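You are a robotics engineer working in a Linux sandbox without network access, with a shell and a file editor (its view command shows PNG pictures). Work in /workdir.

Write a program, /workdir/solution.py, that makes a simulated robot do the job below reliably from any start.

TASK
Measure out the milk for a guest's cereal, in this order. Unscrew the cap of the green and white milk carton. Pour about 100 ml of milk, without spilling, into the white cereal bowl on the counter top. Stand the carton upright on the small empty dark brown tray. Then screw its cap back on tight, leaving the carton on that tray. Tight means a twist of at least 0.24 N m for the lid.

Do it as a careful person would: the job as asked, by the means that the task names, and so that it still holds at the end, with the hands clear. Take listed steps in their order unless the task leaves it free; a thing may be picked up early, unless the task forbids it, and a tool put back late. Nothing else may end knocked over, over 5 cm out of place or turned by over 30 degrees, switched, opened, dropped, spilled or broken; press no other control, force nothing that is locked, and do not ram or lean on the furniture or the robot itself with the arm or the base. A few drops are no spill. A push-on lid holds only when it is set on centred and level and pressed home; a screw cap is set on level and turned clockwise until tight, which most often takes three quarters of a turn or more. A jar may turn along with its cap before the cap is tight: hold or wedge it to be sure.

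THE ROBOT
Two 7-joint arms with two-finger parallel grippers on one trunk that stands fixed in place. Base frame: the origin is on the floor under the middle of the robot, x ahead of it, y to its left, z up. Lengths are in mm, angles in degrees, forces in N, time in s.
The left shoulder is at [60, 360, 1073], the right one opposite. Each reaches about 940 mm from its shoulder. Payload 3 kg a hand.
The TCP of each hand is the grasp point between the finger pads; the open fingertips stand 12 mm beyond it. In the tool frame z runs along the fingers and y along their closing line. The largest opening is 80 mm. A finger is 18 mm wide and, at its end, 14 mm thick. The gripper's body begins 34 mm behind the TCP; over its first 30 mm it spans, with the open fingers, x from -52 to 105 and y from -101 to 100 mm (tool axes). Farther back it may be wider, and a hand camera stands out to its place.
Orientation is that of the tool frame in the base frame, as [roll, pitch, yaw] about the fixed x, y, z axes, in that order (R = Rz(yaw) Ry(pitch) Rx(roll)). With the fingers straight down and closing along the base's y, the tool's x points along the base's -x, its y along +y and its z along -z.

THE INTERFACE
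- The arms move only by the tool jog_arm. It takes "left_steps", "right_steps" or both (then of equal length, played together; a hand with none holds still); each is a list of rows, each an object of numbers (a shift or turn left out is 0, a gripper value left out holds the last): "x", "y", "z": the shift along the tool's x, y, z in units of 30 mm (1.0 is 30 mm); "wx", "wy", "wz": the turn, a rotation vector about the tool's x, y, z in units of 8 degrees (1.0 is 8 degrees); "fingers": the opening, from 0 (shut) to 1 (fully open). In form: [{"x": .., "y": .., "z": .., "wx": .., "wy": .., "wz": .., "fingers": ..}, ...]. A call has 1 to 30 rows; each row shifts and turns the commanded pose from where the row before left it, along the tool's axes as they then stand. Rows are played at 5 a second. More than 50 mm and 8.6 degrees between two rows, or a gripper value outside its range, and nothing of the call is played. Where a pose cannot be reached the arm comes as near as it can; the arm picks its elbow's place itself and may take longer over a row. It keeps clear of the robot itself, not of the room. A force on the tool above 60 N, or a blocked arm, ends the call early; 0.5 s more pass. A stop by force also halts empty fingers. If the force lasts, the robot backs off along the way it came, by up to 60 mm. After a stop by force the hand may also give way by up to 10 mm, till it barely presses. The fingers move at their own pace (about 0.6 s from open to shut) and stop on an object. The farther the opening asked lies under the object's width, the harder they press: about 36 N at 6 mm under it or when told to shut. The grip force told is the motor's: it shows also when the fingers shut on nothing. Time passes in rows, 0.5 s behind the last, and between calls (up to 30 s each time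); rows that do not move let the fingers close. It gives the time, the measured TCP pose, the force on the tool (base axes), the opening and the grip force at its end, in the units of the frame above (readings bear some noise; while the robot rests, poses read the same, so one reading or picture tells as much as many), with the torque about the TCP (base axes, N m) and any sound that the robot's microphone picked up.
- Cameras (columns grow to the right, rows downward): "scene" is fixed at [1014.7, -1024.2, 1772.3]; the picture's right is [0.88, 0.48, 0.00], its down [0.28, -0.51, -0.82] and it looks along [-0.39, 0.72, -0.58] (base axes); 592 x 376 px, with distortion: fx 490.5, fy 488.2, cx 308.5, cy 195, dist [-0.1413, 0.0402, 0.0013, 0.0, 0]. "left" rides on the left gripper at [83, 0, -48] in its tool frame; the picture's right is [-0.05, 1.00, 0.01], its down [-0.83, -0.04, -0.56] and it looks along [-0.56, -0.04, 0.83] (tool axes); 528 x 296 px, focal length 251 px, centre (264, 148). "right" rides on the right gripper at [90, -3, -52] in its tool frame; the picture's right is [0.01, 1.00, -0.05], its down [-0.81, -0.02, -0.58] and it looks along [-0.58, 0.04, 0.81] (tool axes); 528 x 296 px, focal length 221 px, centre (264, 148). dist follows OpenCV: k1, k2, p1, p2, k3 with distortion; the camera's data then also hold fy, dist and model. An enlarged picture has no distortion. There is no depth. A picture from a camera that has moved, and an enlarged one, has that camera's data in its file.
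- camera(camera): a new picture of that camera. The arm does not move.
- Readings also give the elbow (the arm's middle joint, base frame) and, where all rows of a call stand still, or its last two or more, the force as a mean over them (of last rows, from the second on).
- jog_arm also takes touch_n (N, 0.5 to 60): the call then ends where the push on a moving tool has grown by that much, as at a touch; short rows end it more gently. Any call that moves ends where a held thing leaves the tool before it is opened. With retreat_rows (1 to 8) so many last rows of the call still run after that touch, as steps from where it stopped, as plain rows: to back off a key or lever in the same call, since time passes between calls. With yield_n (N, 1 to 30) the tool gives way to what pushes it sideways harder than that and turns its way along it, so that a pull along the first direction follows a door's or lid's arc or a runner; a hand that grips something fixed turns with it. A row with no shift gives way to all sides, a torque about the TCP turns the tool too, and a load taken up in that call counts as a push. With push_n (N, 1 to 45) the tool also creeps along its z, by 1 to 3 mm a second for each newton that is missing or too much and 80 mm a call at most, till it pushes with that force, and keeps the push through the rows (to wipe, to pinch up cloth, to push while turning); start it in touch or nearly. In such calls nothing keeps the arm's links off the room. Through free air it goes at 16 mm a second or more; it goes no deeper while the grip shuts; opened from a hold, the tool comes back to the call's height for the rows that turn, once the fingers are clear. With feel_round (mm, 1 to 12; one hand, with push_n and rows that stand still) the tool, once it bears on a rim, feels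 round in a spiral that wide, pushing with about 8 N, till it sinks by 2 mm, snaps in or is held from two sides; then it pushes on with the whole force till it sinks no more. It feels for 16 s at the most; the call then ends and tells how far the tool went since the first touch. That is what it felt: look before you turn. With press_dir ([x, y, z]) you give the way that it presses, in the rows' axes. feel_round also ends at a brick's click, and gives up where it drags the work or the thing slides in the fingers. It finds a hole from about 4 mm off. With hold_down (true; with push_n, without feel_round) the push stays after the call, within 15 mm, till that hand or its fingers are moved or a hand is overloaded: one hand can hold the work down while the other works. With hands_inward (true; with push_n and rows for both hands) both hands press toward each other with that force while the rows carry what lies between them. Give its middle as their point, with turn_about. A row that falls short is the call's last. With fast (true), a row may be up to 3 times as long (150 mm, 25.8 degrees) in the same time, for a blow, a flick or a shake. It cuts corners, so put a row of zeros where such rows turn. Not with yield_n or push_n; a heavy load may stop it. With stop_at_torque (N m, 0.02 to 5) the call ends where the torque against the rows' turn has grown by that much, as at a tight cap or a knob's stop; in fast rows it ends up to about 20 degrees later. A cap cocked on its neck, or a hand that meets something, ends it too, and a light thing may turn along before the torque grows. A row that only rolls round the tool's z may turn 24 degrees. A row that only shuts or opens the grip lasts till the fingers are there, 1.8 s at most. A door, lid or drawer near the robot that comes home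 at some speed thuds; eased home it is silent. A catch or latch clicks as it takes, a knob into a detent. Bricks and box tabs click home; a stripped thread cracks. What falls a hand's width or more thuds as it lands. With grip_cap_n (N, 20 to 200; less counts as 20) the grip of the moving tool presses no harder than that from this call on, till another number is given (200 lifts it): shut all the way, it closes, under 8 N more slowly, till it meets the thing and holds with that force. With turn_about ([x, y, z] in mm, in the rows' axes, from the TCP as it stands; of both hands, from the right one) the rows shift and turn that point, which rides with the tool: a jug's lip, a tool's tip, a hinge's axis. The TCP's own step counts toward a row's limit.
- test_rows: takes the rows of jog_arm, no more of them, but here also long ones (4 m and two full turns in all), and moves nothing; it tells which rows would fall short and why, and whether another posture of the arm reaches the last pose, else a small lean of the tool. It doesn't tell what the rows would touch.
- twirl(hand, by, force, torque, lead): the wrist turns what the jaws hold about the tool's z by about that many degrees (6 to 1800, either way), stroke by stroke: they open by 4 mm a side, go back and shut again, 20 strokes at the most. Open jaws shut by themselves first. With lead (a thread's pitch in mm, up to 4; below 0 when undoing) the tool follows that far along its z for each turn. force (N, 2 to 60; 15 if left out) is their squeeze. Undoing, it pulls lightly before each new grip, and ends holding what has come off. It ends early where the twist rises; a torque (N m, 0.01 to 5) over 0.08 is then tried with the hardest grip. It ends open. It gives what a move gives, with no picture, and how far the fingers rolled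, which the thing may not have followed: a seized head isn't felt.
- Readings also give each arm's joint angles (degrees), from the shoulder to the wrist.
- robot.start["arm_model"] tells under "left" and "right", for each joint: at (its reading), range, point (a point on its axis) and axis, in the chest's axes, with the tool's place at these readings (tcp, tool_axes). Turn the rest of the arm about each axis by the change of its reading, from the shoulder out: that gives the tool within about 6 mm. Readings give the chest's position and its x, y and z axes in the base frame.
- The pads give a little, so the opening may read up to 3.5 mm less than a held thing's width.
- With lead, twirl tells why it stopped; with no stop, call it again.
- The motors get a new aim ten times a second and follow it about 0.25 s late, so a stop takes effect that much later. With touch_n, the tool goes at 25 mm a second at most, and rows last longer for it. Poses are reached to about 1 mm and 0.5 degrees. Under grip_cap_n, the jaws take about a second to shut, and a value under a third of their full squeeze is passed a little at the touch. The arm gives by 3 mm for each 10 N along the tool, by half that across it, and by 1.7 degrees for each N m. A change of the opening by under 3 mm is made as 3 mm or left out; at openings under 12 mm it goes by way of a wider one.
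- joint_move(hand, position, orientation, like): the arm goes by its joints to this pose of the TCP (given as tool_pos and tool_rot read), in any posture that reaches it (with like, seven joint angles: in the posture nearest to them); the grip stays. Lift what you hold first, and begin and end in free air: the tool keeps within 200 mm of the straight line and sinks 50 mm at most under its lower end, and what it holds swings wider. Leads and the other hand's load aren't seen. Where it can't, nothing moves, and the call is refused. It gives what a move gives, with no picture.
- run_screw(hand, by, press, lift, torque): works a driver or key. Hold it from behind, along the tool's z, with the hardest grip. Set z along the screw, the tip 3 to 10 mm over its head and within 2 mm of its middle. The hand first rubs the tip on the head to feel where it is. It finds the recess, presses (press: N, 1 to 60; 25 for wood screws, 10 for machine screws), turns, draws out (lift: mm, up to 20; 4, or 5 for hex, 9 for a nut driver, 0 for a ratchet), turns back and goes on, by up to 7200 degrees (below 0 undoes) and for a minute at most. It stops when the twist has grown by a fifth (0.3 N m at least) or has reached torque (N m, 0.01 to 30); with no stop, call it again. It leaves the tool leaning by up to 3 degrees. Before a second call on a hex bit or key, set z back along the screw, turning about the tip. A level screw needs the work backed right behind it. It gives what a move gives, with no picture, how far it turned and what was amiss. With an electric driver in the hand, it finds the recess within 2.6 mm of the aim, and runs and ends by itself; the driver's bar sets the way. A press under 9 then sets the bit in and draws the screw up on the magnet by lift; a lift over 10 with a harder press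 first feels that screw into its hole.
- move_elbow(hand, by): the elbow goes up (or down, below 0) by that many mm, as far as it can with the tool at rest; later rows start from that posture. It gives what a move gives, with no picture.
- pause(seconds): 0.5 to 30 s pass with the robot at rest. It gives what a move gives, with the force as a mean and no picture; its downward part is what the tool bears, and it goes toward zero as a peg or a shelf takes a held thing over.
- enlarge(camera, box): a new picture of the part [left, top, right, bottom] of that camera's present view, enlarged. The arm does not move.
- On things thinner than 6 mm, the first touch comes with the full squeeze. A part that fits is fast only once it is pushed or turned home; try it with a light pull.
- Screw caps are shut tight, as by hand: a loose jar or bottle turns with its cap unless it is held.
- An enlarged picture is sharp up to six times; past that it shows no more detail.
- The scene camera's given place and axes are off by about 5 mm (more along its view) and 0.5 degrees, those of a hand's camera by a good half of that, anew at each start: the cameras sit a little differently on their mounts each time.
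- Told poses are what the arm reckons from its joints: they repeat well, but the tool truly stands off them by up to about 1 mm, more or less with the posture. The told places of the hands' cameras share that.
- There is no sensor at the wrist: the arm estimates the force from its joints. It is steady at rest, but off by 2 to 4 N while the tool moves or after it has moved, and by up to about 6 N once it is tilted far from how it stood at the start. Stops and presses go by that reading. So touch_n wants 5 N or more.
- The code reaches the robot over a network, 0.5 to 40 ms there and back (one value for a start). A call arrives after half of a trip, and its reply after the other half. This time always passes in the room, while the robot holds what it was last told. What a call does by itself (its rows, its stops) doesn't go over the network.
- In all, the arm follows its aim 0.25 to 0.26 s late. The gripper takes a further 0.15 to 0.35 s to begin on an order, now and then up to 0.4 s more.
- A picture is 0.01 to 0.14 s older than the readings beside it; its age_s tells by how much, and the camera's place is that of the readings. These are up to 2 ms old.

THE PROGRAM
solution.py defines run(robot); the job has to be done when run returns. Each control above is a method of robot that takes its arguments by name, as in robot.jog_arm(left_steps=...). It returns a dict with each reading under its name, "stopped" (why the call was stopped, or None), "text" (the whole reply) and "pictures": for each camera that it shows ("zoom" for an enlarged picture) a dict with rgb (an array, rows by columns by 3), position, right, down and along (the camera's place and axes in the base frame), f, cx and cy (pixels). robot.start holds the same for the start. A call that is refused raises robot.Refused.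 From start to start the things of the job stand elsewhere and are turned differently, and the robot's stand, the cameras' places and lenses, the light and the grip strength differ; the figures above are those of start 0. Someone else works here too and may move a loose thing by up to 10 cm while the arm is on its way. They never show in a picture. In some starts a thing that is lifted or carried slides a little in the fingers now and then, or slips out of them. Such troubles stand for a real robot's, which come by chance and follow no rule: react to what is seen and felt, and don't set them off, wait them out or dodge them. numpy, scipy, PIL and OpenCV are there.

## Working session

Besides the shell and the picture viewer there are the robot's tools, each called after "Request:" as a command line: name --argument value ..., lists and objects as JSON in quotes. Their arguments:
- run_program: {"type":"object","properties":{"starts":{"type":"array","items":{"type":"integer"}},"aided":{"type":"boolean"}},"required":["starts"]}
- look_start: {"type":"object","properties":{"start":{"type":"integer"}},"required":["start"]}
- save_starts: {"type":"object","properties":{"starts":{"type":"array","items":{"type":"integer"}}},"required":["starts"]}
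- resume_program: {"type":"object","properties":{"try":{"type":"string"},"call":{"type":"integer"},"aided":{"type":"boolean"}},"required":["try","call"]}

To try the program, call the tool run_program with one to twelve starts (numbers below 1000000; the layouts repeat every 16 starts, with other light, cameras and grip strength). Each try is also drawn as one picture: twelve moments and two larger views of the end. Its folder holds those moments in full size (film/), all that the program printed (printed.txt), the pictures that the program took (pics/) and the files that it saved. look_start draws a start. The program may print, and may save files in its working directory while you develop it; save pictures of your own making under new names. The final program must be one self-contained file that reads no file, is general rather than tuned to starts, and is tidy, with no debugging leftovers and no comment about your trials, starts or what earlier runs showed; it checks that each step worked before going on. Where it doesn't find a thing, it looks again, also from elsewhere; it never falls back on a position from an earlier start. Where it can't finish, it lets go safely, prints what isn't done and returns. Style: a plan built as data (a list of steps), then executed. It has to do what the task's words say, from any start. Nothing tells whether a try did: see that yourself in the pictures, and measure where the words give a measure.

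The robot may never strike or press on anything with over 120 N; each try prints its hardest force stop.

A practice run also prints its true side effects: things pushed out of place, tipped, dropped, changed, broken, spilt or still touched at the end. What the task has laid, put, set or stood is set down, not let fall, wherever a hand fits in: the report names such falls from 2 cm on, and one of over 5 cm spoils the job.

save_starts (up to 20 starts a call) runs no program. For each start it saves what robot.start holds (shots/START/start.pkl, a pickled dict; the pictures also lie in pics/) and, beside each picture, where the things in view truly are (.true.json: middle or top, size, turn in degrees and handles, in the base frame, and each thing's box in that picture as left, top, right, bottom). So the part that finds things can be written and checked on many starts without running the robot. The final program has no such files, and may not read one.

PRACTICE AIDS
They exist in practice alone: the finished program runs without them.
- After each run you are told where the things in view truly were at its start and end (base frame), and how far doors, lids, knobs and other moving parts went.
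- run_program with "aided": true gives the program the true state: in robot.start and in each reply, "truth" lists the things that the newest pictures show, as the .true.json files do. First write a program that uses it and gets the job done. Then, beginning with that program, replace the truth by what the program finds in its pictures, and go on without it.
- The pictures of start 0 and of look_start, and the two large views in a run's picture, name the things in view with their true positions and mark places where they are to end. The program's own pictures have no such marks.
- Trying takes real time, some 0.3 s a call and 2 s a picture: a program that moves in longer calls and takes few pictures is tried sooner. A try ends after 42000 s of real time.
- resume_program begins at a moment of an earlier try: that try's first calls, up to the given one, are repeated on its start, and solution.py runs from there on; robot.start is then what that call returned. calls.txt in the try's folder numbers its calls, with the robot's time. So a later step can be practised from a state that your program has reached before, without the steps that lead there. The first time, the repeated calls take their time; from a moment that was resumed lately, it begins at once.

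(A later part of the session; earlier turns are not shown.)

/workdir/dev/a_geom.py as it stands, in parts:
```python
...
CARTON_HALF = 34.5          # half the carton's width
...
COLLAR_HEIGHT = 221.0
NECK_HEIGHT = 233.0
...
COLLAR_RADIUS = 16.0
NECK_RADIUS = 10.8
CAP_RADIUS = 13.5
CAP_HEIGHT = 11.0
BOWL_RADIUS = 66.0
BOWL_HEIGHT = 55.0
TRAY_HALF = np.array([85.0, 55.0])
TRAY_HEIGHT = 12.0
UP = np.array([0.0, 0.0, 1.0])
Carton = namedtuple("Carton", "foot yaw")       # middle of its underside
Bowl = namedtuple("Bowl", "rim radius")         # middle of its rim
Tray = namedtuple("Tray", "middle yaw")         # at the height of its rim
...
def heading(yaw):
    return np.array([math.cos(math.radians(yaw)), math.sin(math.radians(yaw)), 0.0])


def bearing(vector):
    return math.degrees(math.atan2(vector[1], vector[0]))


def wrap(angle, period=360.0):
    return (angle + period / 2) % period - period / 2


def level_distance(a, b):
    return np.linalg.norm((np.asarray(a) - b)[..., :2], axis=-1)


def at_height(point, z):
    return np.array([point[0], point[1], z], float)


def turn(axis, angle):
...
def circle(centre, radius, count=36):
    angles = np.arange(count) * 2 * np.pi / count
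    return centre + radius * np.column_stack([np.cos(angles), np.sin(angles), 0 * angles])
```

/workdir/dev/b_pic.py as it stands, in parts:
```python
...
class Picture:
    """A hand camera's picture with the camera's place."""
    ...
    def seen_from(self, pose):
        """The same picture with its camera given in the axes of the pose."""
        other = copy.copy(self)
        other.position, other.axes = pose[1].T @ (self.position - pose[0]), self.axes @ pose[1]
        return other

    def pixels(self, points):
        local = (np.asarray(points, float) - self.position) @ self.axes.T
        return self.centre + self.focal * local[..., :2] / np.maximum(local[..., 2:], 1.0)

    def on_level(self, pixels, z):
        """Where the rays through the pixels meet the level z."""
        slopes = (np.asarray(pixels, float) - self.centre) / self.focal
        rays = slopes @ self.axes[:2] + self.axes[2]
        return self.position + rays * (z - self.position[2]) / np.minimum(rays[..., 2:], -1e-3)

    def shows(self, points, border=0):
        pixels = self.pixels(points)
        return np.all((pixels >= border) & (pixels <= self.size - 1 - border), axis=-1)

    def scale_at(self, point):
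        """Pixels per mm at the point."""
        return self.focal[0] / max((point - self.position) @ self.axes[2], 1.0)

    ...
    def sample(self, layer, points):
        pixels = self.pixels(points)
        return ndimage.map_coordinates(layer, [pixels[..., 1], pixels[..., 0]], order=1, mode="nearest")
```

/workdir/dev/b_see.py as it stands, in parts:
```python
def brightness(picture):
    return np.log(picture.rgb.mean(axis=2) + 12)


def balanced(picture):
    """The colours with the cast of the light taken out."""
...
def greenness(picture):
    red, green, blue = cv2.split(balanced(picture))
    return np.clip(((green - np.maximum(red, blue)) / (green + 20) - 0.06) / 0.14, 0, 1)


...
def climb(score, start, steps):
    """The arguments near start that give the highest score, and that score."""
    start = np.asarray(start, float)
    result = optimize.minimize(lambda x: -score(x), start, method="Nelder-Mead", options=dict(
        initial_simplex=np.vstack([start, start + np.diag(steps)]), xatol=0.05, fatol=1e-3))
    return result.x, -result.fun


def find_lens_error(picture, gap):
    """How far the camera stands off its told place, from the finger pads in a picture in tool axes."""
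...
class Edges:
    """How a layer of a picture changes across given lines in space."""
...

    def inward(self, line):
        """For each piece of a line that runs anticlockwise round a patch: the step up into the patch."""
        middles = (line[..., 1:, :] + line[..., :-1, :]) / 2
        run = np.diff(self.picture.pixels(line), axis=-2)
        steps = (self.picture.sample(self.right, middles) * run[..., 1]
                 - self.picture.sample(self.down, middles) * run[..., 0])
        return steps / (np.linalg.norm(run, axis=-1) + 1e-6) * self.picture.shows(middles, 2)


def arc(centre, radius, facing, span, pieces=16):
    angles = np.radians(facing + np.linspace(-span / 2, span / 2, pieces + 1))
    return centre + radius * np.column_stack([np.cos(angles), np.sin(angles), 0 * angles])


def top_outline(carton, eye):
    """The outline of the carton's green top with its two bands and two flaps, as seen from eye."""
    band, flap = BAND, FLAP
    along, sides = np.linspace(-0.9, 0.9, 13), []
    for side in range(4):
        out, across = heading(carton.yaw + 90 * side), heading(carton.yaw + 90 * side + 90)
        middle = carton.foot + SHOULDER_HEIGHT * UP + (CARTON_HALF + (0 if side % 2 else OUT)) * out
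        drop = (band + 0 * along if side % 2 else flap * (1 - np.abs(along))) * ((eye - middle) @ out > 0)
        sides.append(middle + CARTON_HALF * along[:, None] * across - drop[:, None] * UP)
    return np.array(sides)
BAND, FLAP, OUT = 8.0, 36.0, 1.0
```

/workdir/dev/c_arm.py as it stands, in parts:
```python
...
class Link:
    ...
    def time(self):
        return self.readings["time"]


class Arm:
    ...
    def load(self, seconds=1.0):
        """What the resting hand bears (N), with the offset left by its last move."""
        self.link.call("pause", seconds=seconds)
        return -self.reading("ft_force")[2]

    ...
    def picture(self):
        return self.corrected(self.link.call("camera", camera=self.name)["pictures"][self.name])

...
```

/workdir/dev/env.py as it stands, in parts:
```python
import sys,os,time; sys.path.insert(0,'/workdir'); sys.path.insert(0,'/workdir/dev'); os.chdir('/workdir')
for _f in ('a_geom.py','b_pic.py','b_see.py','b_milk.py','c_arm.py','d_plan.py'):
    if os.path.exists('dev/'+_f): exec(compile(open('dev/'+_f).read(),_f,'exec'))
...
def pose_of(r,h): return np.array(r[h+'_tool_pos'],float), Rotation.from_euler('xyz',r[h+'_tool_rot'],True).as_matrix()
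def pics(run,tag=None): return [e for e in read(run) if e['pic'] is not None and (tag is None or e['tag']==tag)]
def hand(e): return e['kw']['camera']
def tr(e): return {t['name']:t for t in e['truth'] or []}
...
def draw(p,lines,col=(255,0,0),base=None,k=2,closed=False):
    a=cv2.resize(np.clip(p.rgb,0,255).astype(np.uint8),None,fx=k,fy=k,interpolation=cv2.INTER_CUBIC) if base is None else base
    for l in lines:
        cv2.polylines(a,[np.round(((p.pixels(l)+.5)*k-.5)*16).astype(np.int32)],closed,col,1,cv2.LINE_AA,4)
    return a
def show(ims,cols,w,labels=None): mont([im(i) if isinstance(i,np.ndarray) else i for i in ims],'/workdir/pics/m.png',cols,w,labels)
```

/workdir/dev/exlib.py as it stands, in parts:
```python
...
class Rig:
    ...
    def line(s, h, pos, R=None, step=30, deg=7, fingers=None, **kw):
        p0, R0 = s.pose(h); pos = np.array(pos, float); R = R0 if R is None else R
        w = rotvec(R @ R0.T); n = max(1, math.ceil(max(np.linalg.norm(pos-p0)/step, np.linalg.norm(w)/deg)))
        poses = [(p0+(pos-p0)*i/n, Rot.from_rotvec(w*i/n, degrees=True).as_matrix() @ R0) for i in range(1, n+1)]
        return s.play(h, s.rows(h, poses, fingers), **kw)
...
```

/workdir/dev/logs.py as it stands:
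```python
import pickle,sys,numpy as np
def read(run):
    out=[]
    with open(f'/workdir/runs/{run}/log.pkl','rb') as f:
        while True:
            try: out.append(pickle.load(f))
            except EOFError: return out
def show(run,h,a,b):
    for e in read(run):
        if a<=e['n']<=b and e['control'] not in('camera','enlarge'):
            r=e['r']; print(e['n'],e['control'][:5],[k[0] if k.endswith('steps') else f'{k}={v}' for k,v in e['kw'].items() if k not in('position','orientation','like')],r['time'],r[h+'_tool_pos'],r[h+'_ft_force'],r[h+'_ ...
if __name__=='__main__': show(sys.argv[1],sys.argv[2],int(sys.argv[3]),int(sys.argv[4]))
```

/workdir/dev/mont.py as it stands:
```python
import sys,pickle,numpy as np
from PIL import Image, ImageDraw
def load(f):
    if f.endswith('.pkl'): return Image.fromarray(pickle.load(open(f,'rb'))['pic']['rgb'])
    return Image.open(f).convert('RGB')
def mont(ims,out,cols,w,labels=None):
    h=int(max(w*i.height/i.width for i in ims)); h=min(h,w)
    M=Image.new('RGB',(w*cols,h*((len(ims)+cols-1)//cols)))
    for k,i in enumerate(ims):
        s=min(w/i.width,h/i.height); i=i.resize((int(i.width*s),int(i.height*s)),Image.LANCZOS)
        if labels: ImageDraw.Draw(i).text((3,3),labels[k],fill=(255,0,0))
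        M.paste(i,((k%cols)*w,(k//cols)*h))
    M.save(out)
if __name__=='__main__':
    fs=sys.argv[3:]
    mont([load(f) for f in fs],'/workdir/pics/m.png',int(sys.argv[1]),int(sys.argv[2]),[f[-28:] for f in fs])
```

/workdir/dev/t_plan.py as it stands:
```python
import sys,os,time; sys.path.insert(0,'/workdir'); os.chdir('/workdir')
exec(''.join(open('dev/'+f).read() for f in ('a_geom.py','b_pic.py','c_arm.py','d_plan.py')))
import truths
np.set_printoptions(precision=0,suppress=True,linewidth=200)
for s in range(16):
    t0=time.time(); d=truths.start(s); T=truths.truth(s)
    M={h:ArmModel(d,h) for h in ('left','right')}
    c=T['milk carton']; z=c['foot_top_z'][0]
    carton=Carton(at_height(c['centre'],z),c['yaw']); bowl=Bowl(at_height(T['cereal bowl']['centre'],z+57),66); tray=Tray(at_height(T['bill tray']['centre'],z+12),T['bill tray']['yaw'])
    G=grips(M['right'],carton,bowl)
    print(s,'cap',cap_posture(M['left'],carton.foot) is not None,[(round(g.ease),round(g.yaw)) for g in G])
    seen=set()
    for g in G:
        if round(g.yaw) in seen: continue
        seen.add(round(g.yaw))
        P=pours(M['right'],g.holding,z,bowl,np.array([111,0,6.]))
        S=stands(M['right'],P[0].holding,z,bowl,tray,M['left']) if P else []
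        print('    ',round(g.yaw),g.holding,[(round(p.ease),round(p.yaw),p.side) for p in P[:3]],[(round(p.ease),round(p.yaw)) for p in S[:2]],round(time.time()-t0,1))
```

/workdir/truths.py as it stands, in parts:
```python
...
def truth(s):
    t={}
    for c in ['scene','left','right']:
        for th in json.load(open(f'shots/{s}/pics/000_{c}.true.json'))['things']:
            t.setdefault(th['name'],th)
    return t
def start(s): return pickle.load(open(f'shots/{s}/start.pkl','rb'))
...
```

View /workdir/pics/m.png

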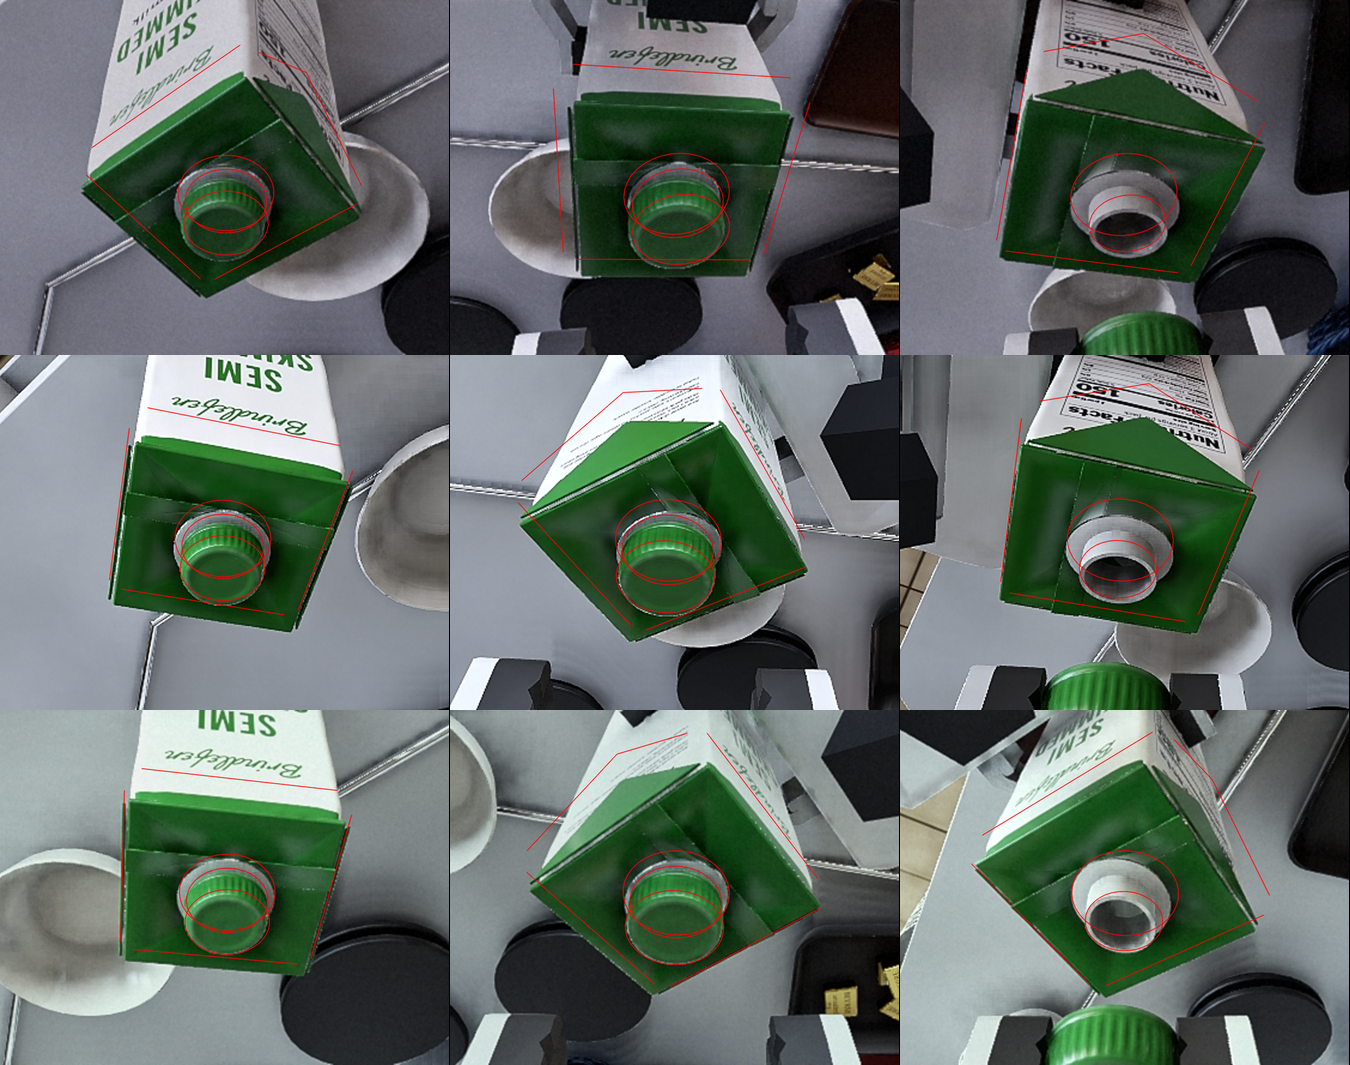

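```bash
cd /workdir/dev; cat >> env.py <<'E'
def lens_errors(run):
    out={}
    for e in pics(run,'fingers'):
        h=hand(e); out[h]=find_lens_error(Picture(e['pic']).seen_from(pose_of(e['r'],h)),e['r'][h+'_finger_gap'])
    return out
def cor(e,errs):
    p=Picture(e['pic']); p.position=p.position+pose_of(e['r'],hand(e))[1]@errs[hand(e)]; return p
def tcarton(e):
    c=tr(e)['milk carton']; return Carton(at_height(c['centre'],(c['foot_top_z'][0]+c['foot_top_z'][1]-233+c['centre'][2]-116.5)/3),c['yaw'])
E
python3 - <<'E'
exec(open('/workdir/dev/env.py').read())
G=[]
for s in (1,2,6,15):
  P={e['n']:e for e in pics(f'006_start{s}')}; errs=lens_errors(f'006_start{s}')
  for ns,capped in (((52,54),1),((83,85),0)):
    C=tcarton(P[ns[0]]); ps=[cor(P[n],errs) for n in ns]
    G.append([C,capped,ps,np.zeros(4),s])
names='SHOULDER_HEIGHT BAND FLAP OUT CARTON_HALF COLLAR_HEIGHT COLLAR_RADIUS NECK_RADIUS CAPB'.split()
g=np.array([223,8,36,0,34,223.5,16,10.8,225])
def sc(E,C,capped,d):
    c=Carton(C.foot+d[:3],C.yaw+d[3]); t=0
    for e in E:
        f=bearing(e.picture.position-c.foot)
        t+=2*e.inward(top_outline(c,e.picture.position)).mean()-e.inward(arc(c.foot+COLLAR_HEIGHT*UP,COLLAR_RADIUS,f,180 if capped else 240)).mean()
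        t+=e.inward(arc(c.foot+CAPB*UP,CAP_RADIUS,f,150)).mean() if capped else -e.inward(arc(c.foot+NECK_HEIGHT*UP,NECK_RADIUS,f+180,120)).mean()
    return t
for blur in (2,1,.6,.6,.6,.6):
    Es=[[Edges(p,greenness(p),x[0].foot+223*UP,blur) for p in x[2]] for x in G]
    globals().update(zip(names,g))
    for x,E in zip(G,Es): x[3],v=climb(lambda d:sc(E,x[0],x[1],d),x[3],[1,1,1,1])
    def tot(v):
        globals().update(zip(names,v)); return sum(sc(E,x[0],x[1],x[3]) for x,E in zip(G,Es))
    if blur<2: g,v=climb(tot,g,[.5]*9); print(g,round(v,2))
for x in G: print(x[4],x[1],x[3])
E
```

```text
[222.1   7.   31.6  -3.6  33.3 222.9  15.9  11.1 225.5] 46.93
[222.1   6.6  32.4  -3.6  33.2 222.8  15.8  11.  225.6] 41.56
[222.2   6.7  32.6  -3.6  33.2 222.9  15.8  11.  225.7] 41.75
[222.2   6.7  32.9  -3.6  33.1 222.9  15.7  10.9 225.8] 41.81
[222.2   6.7  33.   -3.6  33.1 222.9  15.7  10.9 225.8] 41.82
1 1 [ 0.5 -1.2  1.1  0.4]
1 0 [ 0.2 -1.   1.4 -0.1]
2 1 [0.8 0.  0.8 0.3]
2 0 [ 1.  -0.   0.3  0. ]
6 1 [ 0.1  0.1  1.6 -0.2]
6 0 [ 0.4 -0.4  2.  -0.4]
15 1 [ 0.   0.3 -0.   0.4]
15 0 [-0.5 -0.9  0.1  0.2]
```

```bash
cd /workdir/dev; python3 - <<'E'
s=open('a_geom.py').read()
a=s.index('CARTON_HALF'); b=s.index('BOWL_RADIUS')
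s=s[:a]+'''CARTON_HALF = 33.2          # half the carton's width
TOP_HEIGHT = 223.0          # its flat green top, over its foot
NECK_HEIGHT = 233.5
CAP_RIM = 226.3             # lower edge of the cap when it is tight
COLLAR_RADIUS = 15.7
NECK_RADIUS = 10.9
CAP_RADIUS = 13.5
CAP_HEIGHT = 10.0
'''+s[b:]
open('a_geom.py','w').write(s)
s=open('b_see.py').read()
s=s[:s.index('def top_outline')]
s+='''def top_outline(carton, eye):
    """The outline of the carton's green top with its two bands and two flaps, as seen from eye."""
    along, sides = np.linspace(-0.9, 0.9, 13), []
    for side in range(4):
        out, across = heading(carton.yaw + 90 * side), heading(carton.yaw + 90 * side + 90)
        middle = carton.foot + TOP_HEIGHT * UP + CARTON_HALF * out
        hang = np.full_like(along, 6.7) if side % 2 else 33 * (1 - np.abs(along))
        facing = (eye - middle) @ out > 0
        sides.append(middle + CARTON_HALF * along[:, None] * across - facing * hang[:, None] * UP)
    return np.array(sides)


def spout_match(edges, foot, capped):
    """How well the white collar with the cap or the bare neck on it fits a picture's greenness."""
    facing = bearing(edges.picture.position - foot)
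    collar = -edges.inward(arc(foot + (TOP_HEIGHT + 0.6) * UP, COLLAR_RADIUS, facing, 180 if capped else 240))
    if capped:
        upper = edges.inward(arc(foot + CAP_RIM * UP, CAP_RADIUS, facing, 150))
    else:
        upper = -edges.inward(arc(foot + NECK_HEIGHT * UP, NECK_RADIUS, facing + 180, 120))
    return (collar.mean() + upper.mean()) / 2


def fit_carton(pictures, guess, capped, blurs=(4.0, 2.0, 0.8)):
    """The upright carton near the guess that fits the pictures best, and how well (1: perfectly).

    Its height is taken from the pictures only if there are several.
    """
    layers = [greenness(picture) for picture in pictures]
    free = np.array([1, 1, len(pictures) > 1, 1.0])

    def changed(change):
        return Carton(guess.foot + (free * change)[:3], guess.yaw + change[3])

    def outlines(carton):
        return [edges.inward(top_outline(carton, edges.picture.position)).mean() for edges in views]

    def score(change):
        carton = changed(change)
        spouts = [spout_match(edges, carton.foot, capped) for edges in views if blur < 1]
        return sum(outlines(carton)) + sum(spouts)

    for blur in blurs:
        views = [Edges(picture, layer, guess.foot + TOP_HEIGHT * UP, blur) for picture, layer in zip(pictures, layers)]
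        guess = changed(climb(score, np.zeros(4), [blur, blur, blur, 2 * blur])[0])
    return guess, min(outlines(guess))


def green_patches(picture, least):
    """Middle (pixels) and area of each green patch of at least so many pixels."""
    _, _, stats, middles = cv2.connectedComponentsWithStats((greenness(picture) > 0.5).astype(np.uint8))
    return [(middle, area) for middle, area in zip(middles[1:], stats[1:, cv2.CC_STAT_AREA]) if area >= least]


def find_carton(pictures, capped, height=None):
    """The upright carton that all pictures show, or None. Without the height of its foot it takes two."""
    first, guesses = pictures[0], []
    levels = [height] if height is not None else first.position[2] - TOP_HEIGHT - np.arange(150, 600, 12)
    layers = [greenness(picture) for picture in pictures]
    for middle, area in green_patches(first, 250):
        for level in levels:
            top = first.on_level(middle, level + TOP_HEIGHT - 5)
            if not 0.35 < area / (2 * CARTON_HALF * first.scale_at(top)) ** 2 < 2.0:
                continue
            views = [Edges(picture, layer, top, 6.0) for picture, layer in zip(pictures, layers)]
            for yaw in range(0, 180, 15):
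                carton = Carton(at_height(top, level), float(yaw))
                match = sum(edges.inward(top_outline(carton, edges.picture.position)).mean() for edges in views)
                guesses.append((match, carton))
    guesses = [carton for _, carton in sorted(guesses, key=lambda entry: -entry[0])[:3]]
    guesses += [carton._replace(yaw=carton.yaw + 90) for carton in guesses[:1]]
    carton, match = max((fit_carton(pictures, guess, capped) for guess in guesses),
                        key=lambda fit: fit[1], default=(None, 0))
    find_carton.match = match
    return carton if match > 0.4 else None


class TopView:
    """A picture laid out on a level: rows run along x, columns along y."""

    CELL = 3.0

    def __init__(self, picture, z):
        xs, ys = np.arange(200, 1150, self.CELL), np.arange(-850, 850, self.CELL)
        self.points = np.stack(np.broadcast_arrays(xs[:, None], ys[None, :], z), axis=-1)
        middle = picture.on_level(picture.size / 2, z)
        layer = cv2.GaussianBlur(brightness(picture), (0, 0), max(0.6, 1.2 * picture.scale_at(middle)))
        along_x, along_y = np.gradient(picture.sample(layer, self.points))
        self.slope = (along_x + 1j * along_y) * picture.shows(self.points, 4)

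    def match(self, field, outline, weights):
        """At every cell: the mean of field times weights (both complex) along the outline laid round it."""
        half = int(np.abs(outline).max() / self.CELL) + 4
        kernel = np.zeros((2 * half + 1, 2 * half + 1), complex)
        np.add.at(kernel, tuple(np.round(outline[:, :2] / self.CELL).astype(int).T + half), weights / len(weights))
        return sum(cv2.filter2D(part(field).astype(np.float32), -1, cv2.GaussianBlur(part(kernel).copy(), (0, 0), 0.7))
                   for part in (np.real, np.imag))

    def peaks(self, score, count):
        rows, columns = np.nonzero((score == ndimage.maximum_filter(score, 15)) & (score > 0.05))
        best = np.argsort(-score[rows, columns])[:count]
        return list(zip(rows[best], columns[best]))


def colours_at(picture, points):
    rgb = balanced(picture)
    return np.stack([picture.sample(rgb[..., channel], points) for channel in range(3)], axis=-1)


def tray_outline(tray, grown=0.0):
    half, corner = TRAY_HALF + grown, 14.0
    sides = [np.column_stack([np.full(11, half[side % 2]), np.linspace(-1, 1, 11) * (half[1 - side % 2] - corner),
                              np.zeros(11)]) @ turn(UP, tray.yaw + 90 * side).T for side in range(4)]
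    return tray.middle + np.array(sides)


def is_brown(picture, tray):
    inside = np.median(colours_at(picture, tray_outline(tray, -25).reshape(-1, 3)), axis=0)
    around = np.percentile(colours_at(picture, tray_outline(tray, 20).reshape(-1, 3))[:, 1], 70)
    return inside[0] > 1.12 * inside[1:].max() + 1 and inside[1] < 0.65 * around


def find_tray(picture, counter):
    """The small dark brown tray and how well it fits, or None and 0."""
    view = TopView(picture, counter + TRAY_HEIGHT)
    field = view.slope / (np.abs(view.slope) + 0.15)
    yaws, scores, fits = np.arange(0.0, 180, 5), [], [(None, 0.0)]
    for yaw in yaws:
        outward = np.repeat(np.exp(1j * np.radians(yaw + 90 * np.arange(4))), 11)
        scores.append(view.match(field, tray_outline(Tray(np.zeros(3), yaw)).reshape(-1, 3), outward))
    best_yaw = yaws[np.argmax(scores, axis=0)]
    for cell in view.peaks(np.max(scores, axis=0), 6):
        def placed(numbers):
            return Tray(at_height(numbers, counter + TRAY_HEIGHT), numbers[2])

        numbers = np.r_[view.points[cell][:2], best_yaw[cell]]
        if is_brown(picture, placed(numbers)):
            edges = Edges(picture, -brightness(picture), view.points[cell], 1.5)
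            numbers, match = climb(lambda x: np.tanh(2 * edges.inward(tray_outline(placed(x)))).mean(), numbers, [2] * 3)
            fits.append((placed(numbers), match) if match > 0.5 else fits[0])
    return max(fits, key=lambda fit: fit[1])


def rim_outline(middle, radius, oval):
    """A slightly oval rim; oval holds the cosine and sine parts of its swing in radius."""
    angles = np.linspace(0, 2 * np.pi, 61)
    radii = radius + oval[0] * np.cos(2 * angles) + oval[1] * np.sin(2 * angles)
    return middle + radii[:, None] * np.column_stack([np.cos(angles), np.sin(angles), 0 * angles])


def is_white(picture, middle):
    inside = colours_at(picture, np.vstack([circle(middle, part * BOWL_RADIUS) for part in (0.3, 0.6, 0.85)]))
    around = np.percentile(colours_at(picture, circle(middle, 1.5 * BOWL_RADIUS))[:, 1], 70)
    return np.median(inside[:, 1]) > 0.55 * around and np.median(inside.min(axis=1) / (inside.max(axis=1) + 1)) > 0.8


def find_bowl(picture, counter):
    """The white bowl and how well it fits, or None and 0."""
    z = counter + BOWL_HEIGHT
    view = TopView(picture, z)
    field = view.slope ** 2 / (np.abs(view.slope) ** 2 + 0.02 ** 2)
    ring = circle(np.zeros(3), BOWL_RADIUS, 120)
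    fits = [(None, 0.0)]
    for cell in view.peaks(view.match(field, ring, ((ring[:, 0] + 1j * ring[:, 1]) / BOWL_RADIUS) ** 2), 8):
        def score(numbers):
            steps = edges.inward(rim_outline(at_height(numbers, z), numbers[2], numbers[3:]))
            strain = max(0.0, np.hypot(*numbers[3:]) - 2.5) ** 2 + max(0.0, abs(numbers[2] - BOWL_RADIUS) - 2.5) ** 2
            return np.tanh(np.abs(steps) / 0.08).mean() - 0.05 * strain

        if is_white(picture, view.points[cell]):
            numbers = np.r_[view.points[cell][:2], BOWL_RADIUS, 0, 0]
            for blur in (1.5, 0.7):
                edges = Edges(picture, brightness(picture), view.points[cell], blur)
                numbers, _ = climb(score, numbers, [blur] * 5)
            match = edges.alignment(rim_outline(at_height(numbers, z), numbers[2], numbers[3:]), 0.03).mean()
            fits.append((Bowl(at_height(numbers, z), numbers[2]), match))
    find_bowl.all = fits
    bowl, match = max(fits, key=lambda fit: fit[1])
    return (bowl, match) if match > 0.55 else (None, 0.0)


'''
s=s.replace('''        return steps / (np.linalg.norm(run, axis=-1) + 1e-6) * self.picture.shows(middles, 2)
''','XX').replace('''    def inward(self, line):
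        """For each piece of a line that runs anticlockwise round a patch: the step up into the patch."""
        middles = (line[..., 1:, :] + line[..., :-1, :]) / 2
        run = np.diff(self.picture.pixels(line), axis=-2)
        steps = (self.picture.sample(self.right, middles) * run[..., 1]
                 - self.picture.sample(self.down, middles) * run[..., 0])
XX''','''    def steps(self, line):
        """For each piece of the line: the layer's step across it, and along it."""
        middles = (line[..., 1:, :] + line[..., :-1, :]) / 2
        run = np.diff(self.picture.pixels(line), axis=-2)
        run *= (self.picture.shows(middles, 2) / (np.linalg.norm(run, axis=-1) + 1e-6))[..., None]
        right, down = self.picture.sample(self.right, middles), self.picture.sample(self.down, middles)
        return right * run[..., 1] - down * run[..., 0], right * run[..., 0] + down * run[..., 1]

    def inward(self, line):
        """For each piece of a line that runs anticlockwise round a patch: the step up into the patch."""
        return self.steps(line)[0]

    def alignment(self, line, faint):
        """For each piece: 1 if an edge well over faint runs along it, -1 if one runs across it."""
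        across, along = self.steps(line)
        return (across ** 2 - 9 * along ** 2) / (across ** 2 + 9 * along ** 2 + faint ** 2)
''')
open('b_see.py','w').write(s)
E
cat > t_see.py <<'E'
exec(open('/workdir/dev/env.py').read())
import glob
for s in sorted(int(p.split('/')[1]) for p in glob.glob('shots/*')):
    d=truths.start(s); T=truths.truth(s); ps=[]; t0=time.time()
    for h in ('left','right'):
        p=Picture(d['pictures'][h]); p.position=p.position+pose_of(d,h)[1]@find_lens_error(p.seen_from(pose_of(d,h)),80); ps.append(p)
    c=T['milk carton']; z=c['foot_top_z'][0]; f=at_height(c['centre'],z); o=f'{s} '
    vis=[p.shows(f+223*UP,25) for p in ps]
    C=find_carton(ps,True) if all(vis) else find_carton([ps[int(vis[1])]],True,z) if any(vis) else 0
    o+=f'C{sum(vis)} '+(f'{C.foot-f} {wrap(C.yaw-c["yaw"],180):.0f} {find_carton.match:.2f}' if C else str(C))
    for p in ps:
        t,m=find_tray(p,z); tt=T['bill tray']; v=p.shows(tray_outline(Tray(np.array(tt['centre']),tt['yaw']))).mean()
        if t or v>.7: o+=f' |T{v:.1f} '+(f'{level_distance(t.middle,tt["centre"]):.0f} {m:.2f}' if t else 'NONE')
    for p in ps:
        b,m=find_bowl(p,z); bb=np.array(T['cereal bowl']['centre'])
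        good=[m for b,m in find_bowl.all[1:] if level_distance(b.rim,bb)<12]; bad=[m for b,m in find_bowl.all[1:] if level_distance(b.rim,bb)>=12]
        o+=f' |B {max(good,default=0):.2f}/{max(bad,default=0):.2f}'+(f' {level_distance(b.rim,bb):.0f}' if b else '')
    print(o)
print(time.time()-t0)
E
python3 t_see.py
```

```text
0 C2 None |T1.0 1 0.82 |T0.9 4 0.70 |B 0.00/0.21 |B 0.75/0.26 8
1 C0 0 |T1.0 8 0.78 |B 0.68/0.04 5 |B 0.67/0.24 5
2 C2 [-0.9  0.3  0.4] 0 0.44 |T1.0 1 0.90 |T1.0 2 0.82 |B 0.42/0.00 |B 0.67/-0.04 5
3 C2 [0.  0.6 0.3] 1 0.54 |T0.3 818 0.52 |B 0.41/-0.12 |B 0.18/0.00
4 C2 [-0.6  0.3 -0.4] 1 0.48 |T1.0 8 0.74 |T1.0 NONE |B 0.18/0.17 |B 0.68/0.27 5
5 C2 [ 1.1 -1.6 -1. ] 0 0.48 |T1.0 2 0.78 |T1.0 6 0.88 |B 0.57/0.12 6 |B 0.74/0.24 7
6 C1 [-2.8  2.   0. ] 1 0.59 |T1.0 4 0.97 |B 0.53/0.00 |B 0.79/0.26 6
7 C2 [-1.6 -0.6 -0.8] 0 0.54 |T1.0 4 0.86 |T0.7 251 0.65 |B 0.29/0.00 |B 0.59/0.31 3
8 C1 [ 1.  -0.9  0. ] -2 0.54 |T0.7 9 0.68 |T0.9 6 0.76 |B 0.00/0.11 |B 0.83/0.45 7
9 C1 None |T1.0 3 0.84 |T1.0 6 0.95 |B 0.00/0.00 |B 0.70/0.30 5
10 C1 [-0.2  1.2  0. ] -1 0.54 |T1.0 3 0.82 |T1.0 4 0.95 |B 0.59/0.04 8 |B 0.57/0.20 8
11 C2 [-0.3 -0.4  0.2] 1 0.54 |T1.0 1 0.90 |B 0.67/0.24 7 |B 0.72/0.16 2
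12 C2 [ 0.7 -0.1 -1.6] 1 0.55 |T1.0 1 0.87 |T1.0 14 0.55 |B 0.65/0.20 4 |B 0.62/0.28 6
13 C2 [-1.8 -0.2  0.2] -0 0.48 |T1.0 3 0.77 |T0.8 NONE |B 0.73/0.36 5 |B 0.81/0.23 2
14 C2 [-1.1  1.   0.6] 3 0.41 |T1.0 5 0.83 |T1.0 0 0.64 |B 0.30/0.38 |B 0.77/0.30 6
15 C1 [-1.  -1.1  0. ] -1 0.52 |T1.0 3 0.83 |T1.0 4 0.57 |B 0.00/0.08 |B 0.72/0.35 4
16 C1 None |T0.6 226 0.52 |T1.0 2 0.81 |B 0.51/0.05 |B 0.56/0.28 5
17 C0 0 |T1.0 4 0.76 |T0.6 261 0.52 |B 0.67/0.17 3 |B 0.71/0.23 2
18 C1 [-1.3  1.3  0. ] 2 0.46 |T1.0 2 0.90 |T0.9 4 0.57 |B 0.00/0.08 |B 0.75/0.15 4
19 C2 None |T1.0 2 0.81 |T0.9 1 0.75 |B 0.39/0.05 |B 0.00/0.18
100004 C1 [0.7 0.2 0. ] 1 0.56 |T1.0 4 0.72 |T0.8 NONE |B 0.00/0.26 |B 0.77/0.17 2
100005 C2 [-0.7  0.6 -0.4] 0 0.52 |T1.0 3 0.82 |T1.0 3 0.87 |B 0.47/0.27 |B 0.70/0.15 6
100006 C2 [-2.5  0.1 -0.6] 0 0.56 |T1.0 0 0.81 |B 0.57/0.21 4 |B 0.62/0.26 4
100007 C1 [0.8 1.4 0. ] 2 0.56 |T1.0 3 0.95 |T0.0 489 0.59 |B 0.00/0.00 |B 0.83/0.11 3
100008 C2 None |T1.0 10 0.69 |B 0.31/0.22 |B 0.74/0.01 5
100009 C2 [-7.  -0.   2.5] 1 0.40 |T1.0 2 0.80 |T1.0 2 0.91 |B 0.00/0.00 |B 0.75/0.28 2
100010 C2 [-0.2 -0.4  2.5] -0 0.49 |T1.0 4 0.87 |T1.0 3 0.84 |B 0.57/0.00 11 |B 0.66/0.12 5
100011 C1 [-2.1  2.1  0. ] 4 0.53 |T0.5 249 0.55 |T1.0 3 0.84 |B 0.00/0.17 |B 0.63/0.28 5
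100012 C1 [-1.2  1.7  0. ] 2 0.52 |T1.0 6 0.72 |T1.0 4 0.82 |B 0.00/0.14 |B 0.63/0.36 5
100013 C2 [ 1.5 -1.4 -0.7] -2 0.54 |T1.0 4 0.81 |T1.0 5 0.76 |B 0.00/0.00 |B 0.69/0.22 4
100014 C2 [-1.3  0.1 -0.5] 1 0.53 |T1.0 2 0.73 |T1.0 274 0.51 |B 0.57/0.34 5 |B 0.68/0.25 1
100015 C1 [1.  0.2 0. ] 0 0.49 |T0.5 207 0.53 |T0.7 262 0.53 |B 0.00/0.00 |B 0.67/0.26 2
900000 C2 [ 0.   1.3 -1.4] 0 0.42 |T1.0 4 0.84 |T0.7 1 0.57 |B 0.26/0.20 |B 0.58/0.21 5
900001 C2 None |T1.0 5 0.83 |T1.0 NONE |B 0.19/0.00 |B 0.63/0.21 10
900002 C2 None |T1.0 1 0.93 |T1.0 3 0.55 |B 0.64/0.00 2 |B 0.78/0.16 5
900003 C2 None |T0.9 2 0.80 |T1.0 1 0.78 |B 0.19/0.15 |B 0.00/0.05
900004 C2 [-1.4  0.9  0.3] 2 0.44 |T1.0 4 0.77 |T1.0 NONE |B 0.00/0.17 |B 0.69/0.08 2
900009 C2 None |T1.0 2 0.88 |T1.0 5 0.93 |B 0.45/0.36 |B 0.73/0.19 4
900013 C2 [ 0.  -1.5  0.5] 0 0.47 |T1.0 2 0.92 |T0.9 20 0.54 |B 0.00/0.21 |B 0.66/0.29 2
900015 C2 [-0.2 -0.8  0.1] 0 0.52 |T1.0 3 0.80 |T0.8 450 0.50 |B 0.37/0.15 |B 0.71/0.22 3
3.1090424060821533
```

```bash
cd /workdir/dev
python3 - <<'E'
exec(open('/workdir/dev/env.py').read())
ims=[]
for s in (1,2,6,15):
  run=f'006_start{s}'; P={e['n']:e for e in pics(run)}; errs=lens_errors(run); z=truths.truth(s)['milk carton']['foot_top_z'][0]
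  for n in (15,8,63):
    p=cor(P[n],errs)
    if n==15:
        t,m=find_tray(p,z); tt=tr(P[n])['bill tray']; a=draw(p,tray_outline(t)); a=draw(p,tray_outline(Tray(at_height(tt['centre'],z+12),tt['yaw'])),(0,255,0),a); print(s,t.middle-tt['centre'],round(m,2))
    else:
        b,m=find_bowl(p,z); bb=tr(P[n])['cereal bowl']; c=at_height(bb['centre'],bb['foot_top_z'][1]); y=np.radians(2*bb['yaw'])
        a=draw(p,[rim_outline(c,66.2,1.75*np.array([np.cos(y),np.sin(y)]))],(0,255,0))
        if b: a=draw(p,[arc(b.rim,b.radius,0,360,40)],base=a); print(s,b.rim-c,round(b.radius,1),round(m,2))
    ims.append(a[:,130:930])
show(ims,3,400)
E
```

```text
1 [2.  2.7 6. ] 0.92
1 [ 7.6  0.3 -2. ] 66.5 0.56
1 [ 2.8 -0.6 -2. ] 67.6 0.78
2 [2.  0.9 6. ] 0.93
2 [ 4.8 -0.1 -3. ] 68.0 0.78
2 [ 1.8 -2.5 -3. ] 66.4 0.81
6 [ 4.1 -1.5  6. ] 0.96
6 [-0.   2.1 -2. ] 67.3 0.67
15 [ 1.1 -1.1  6. ] 0.92
15 [ 0.5 -2.1 -4. ] 68.1 0.8
15 [ 0.6 -1.2 -4. ] 67.2 0.77
```

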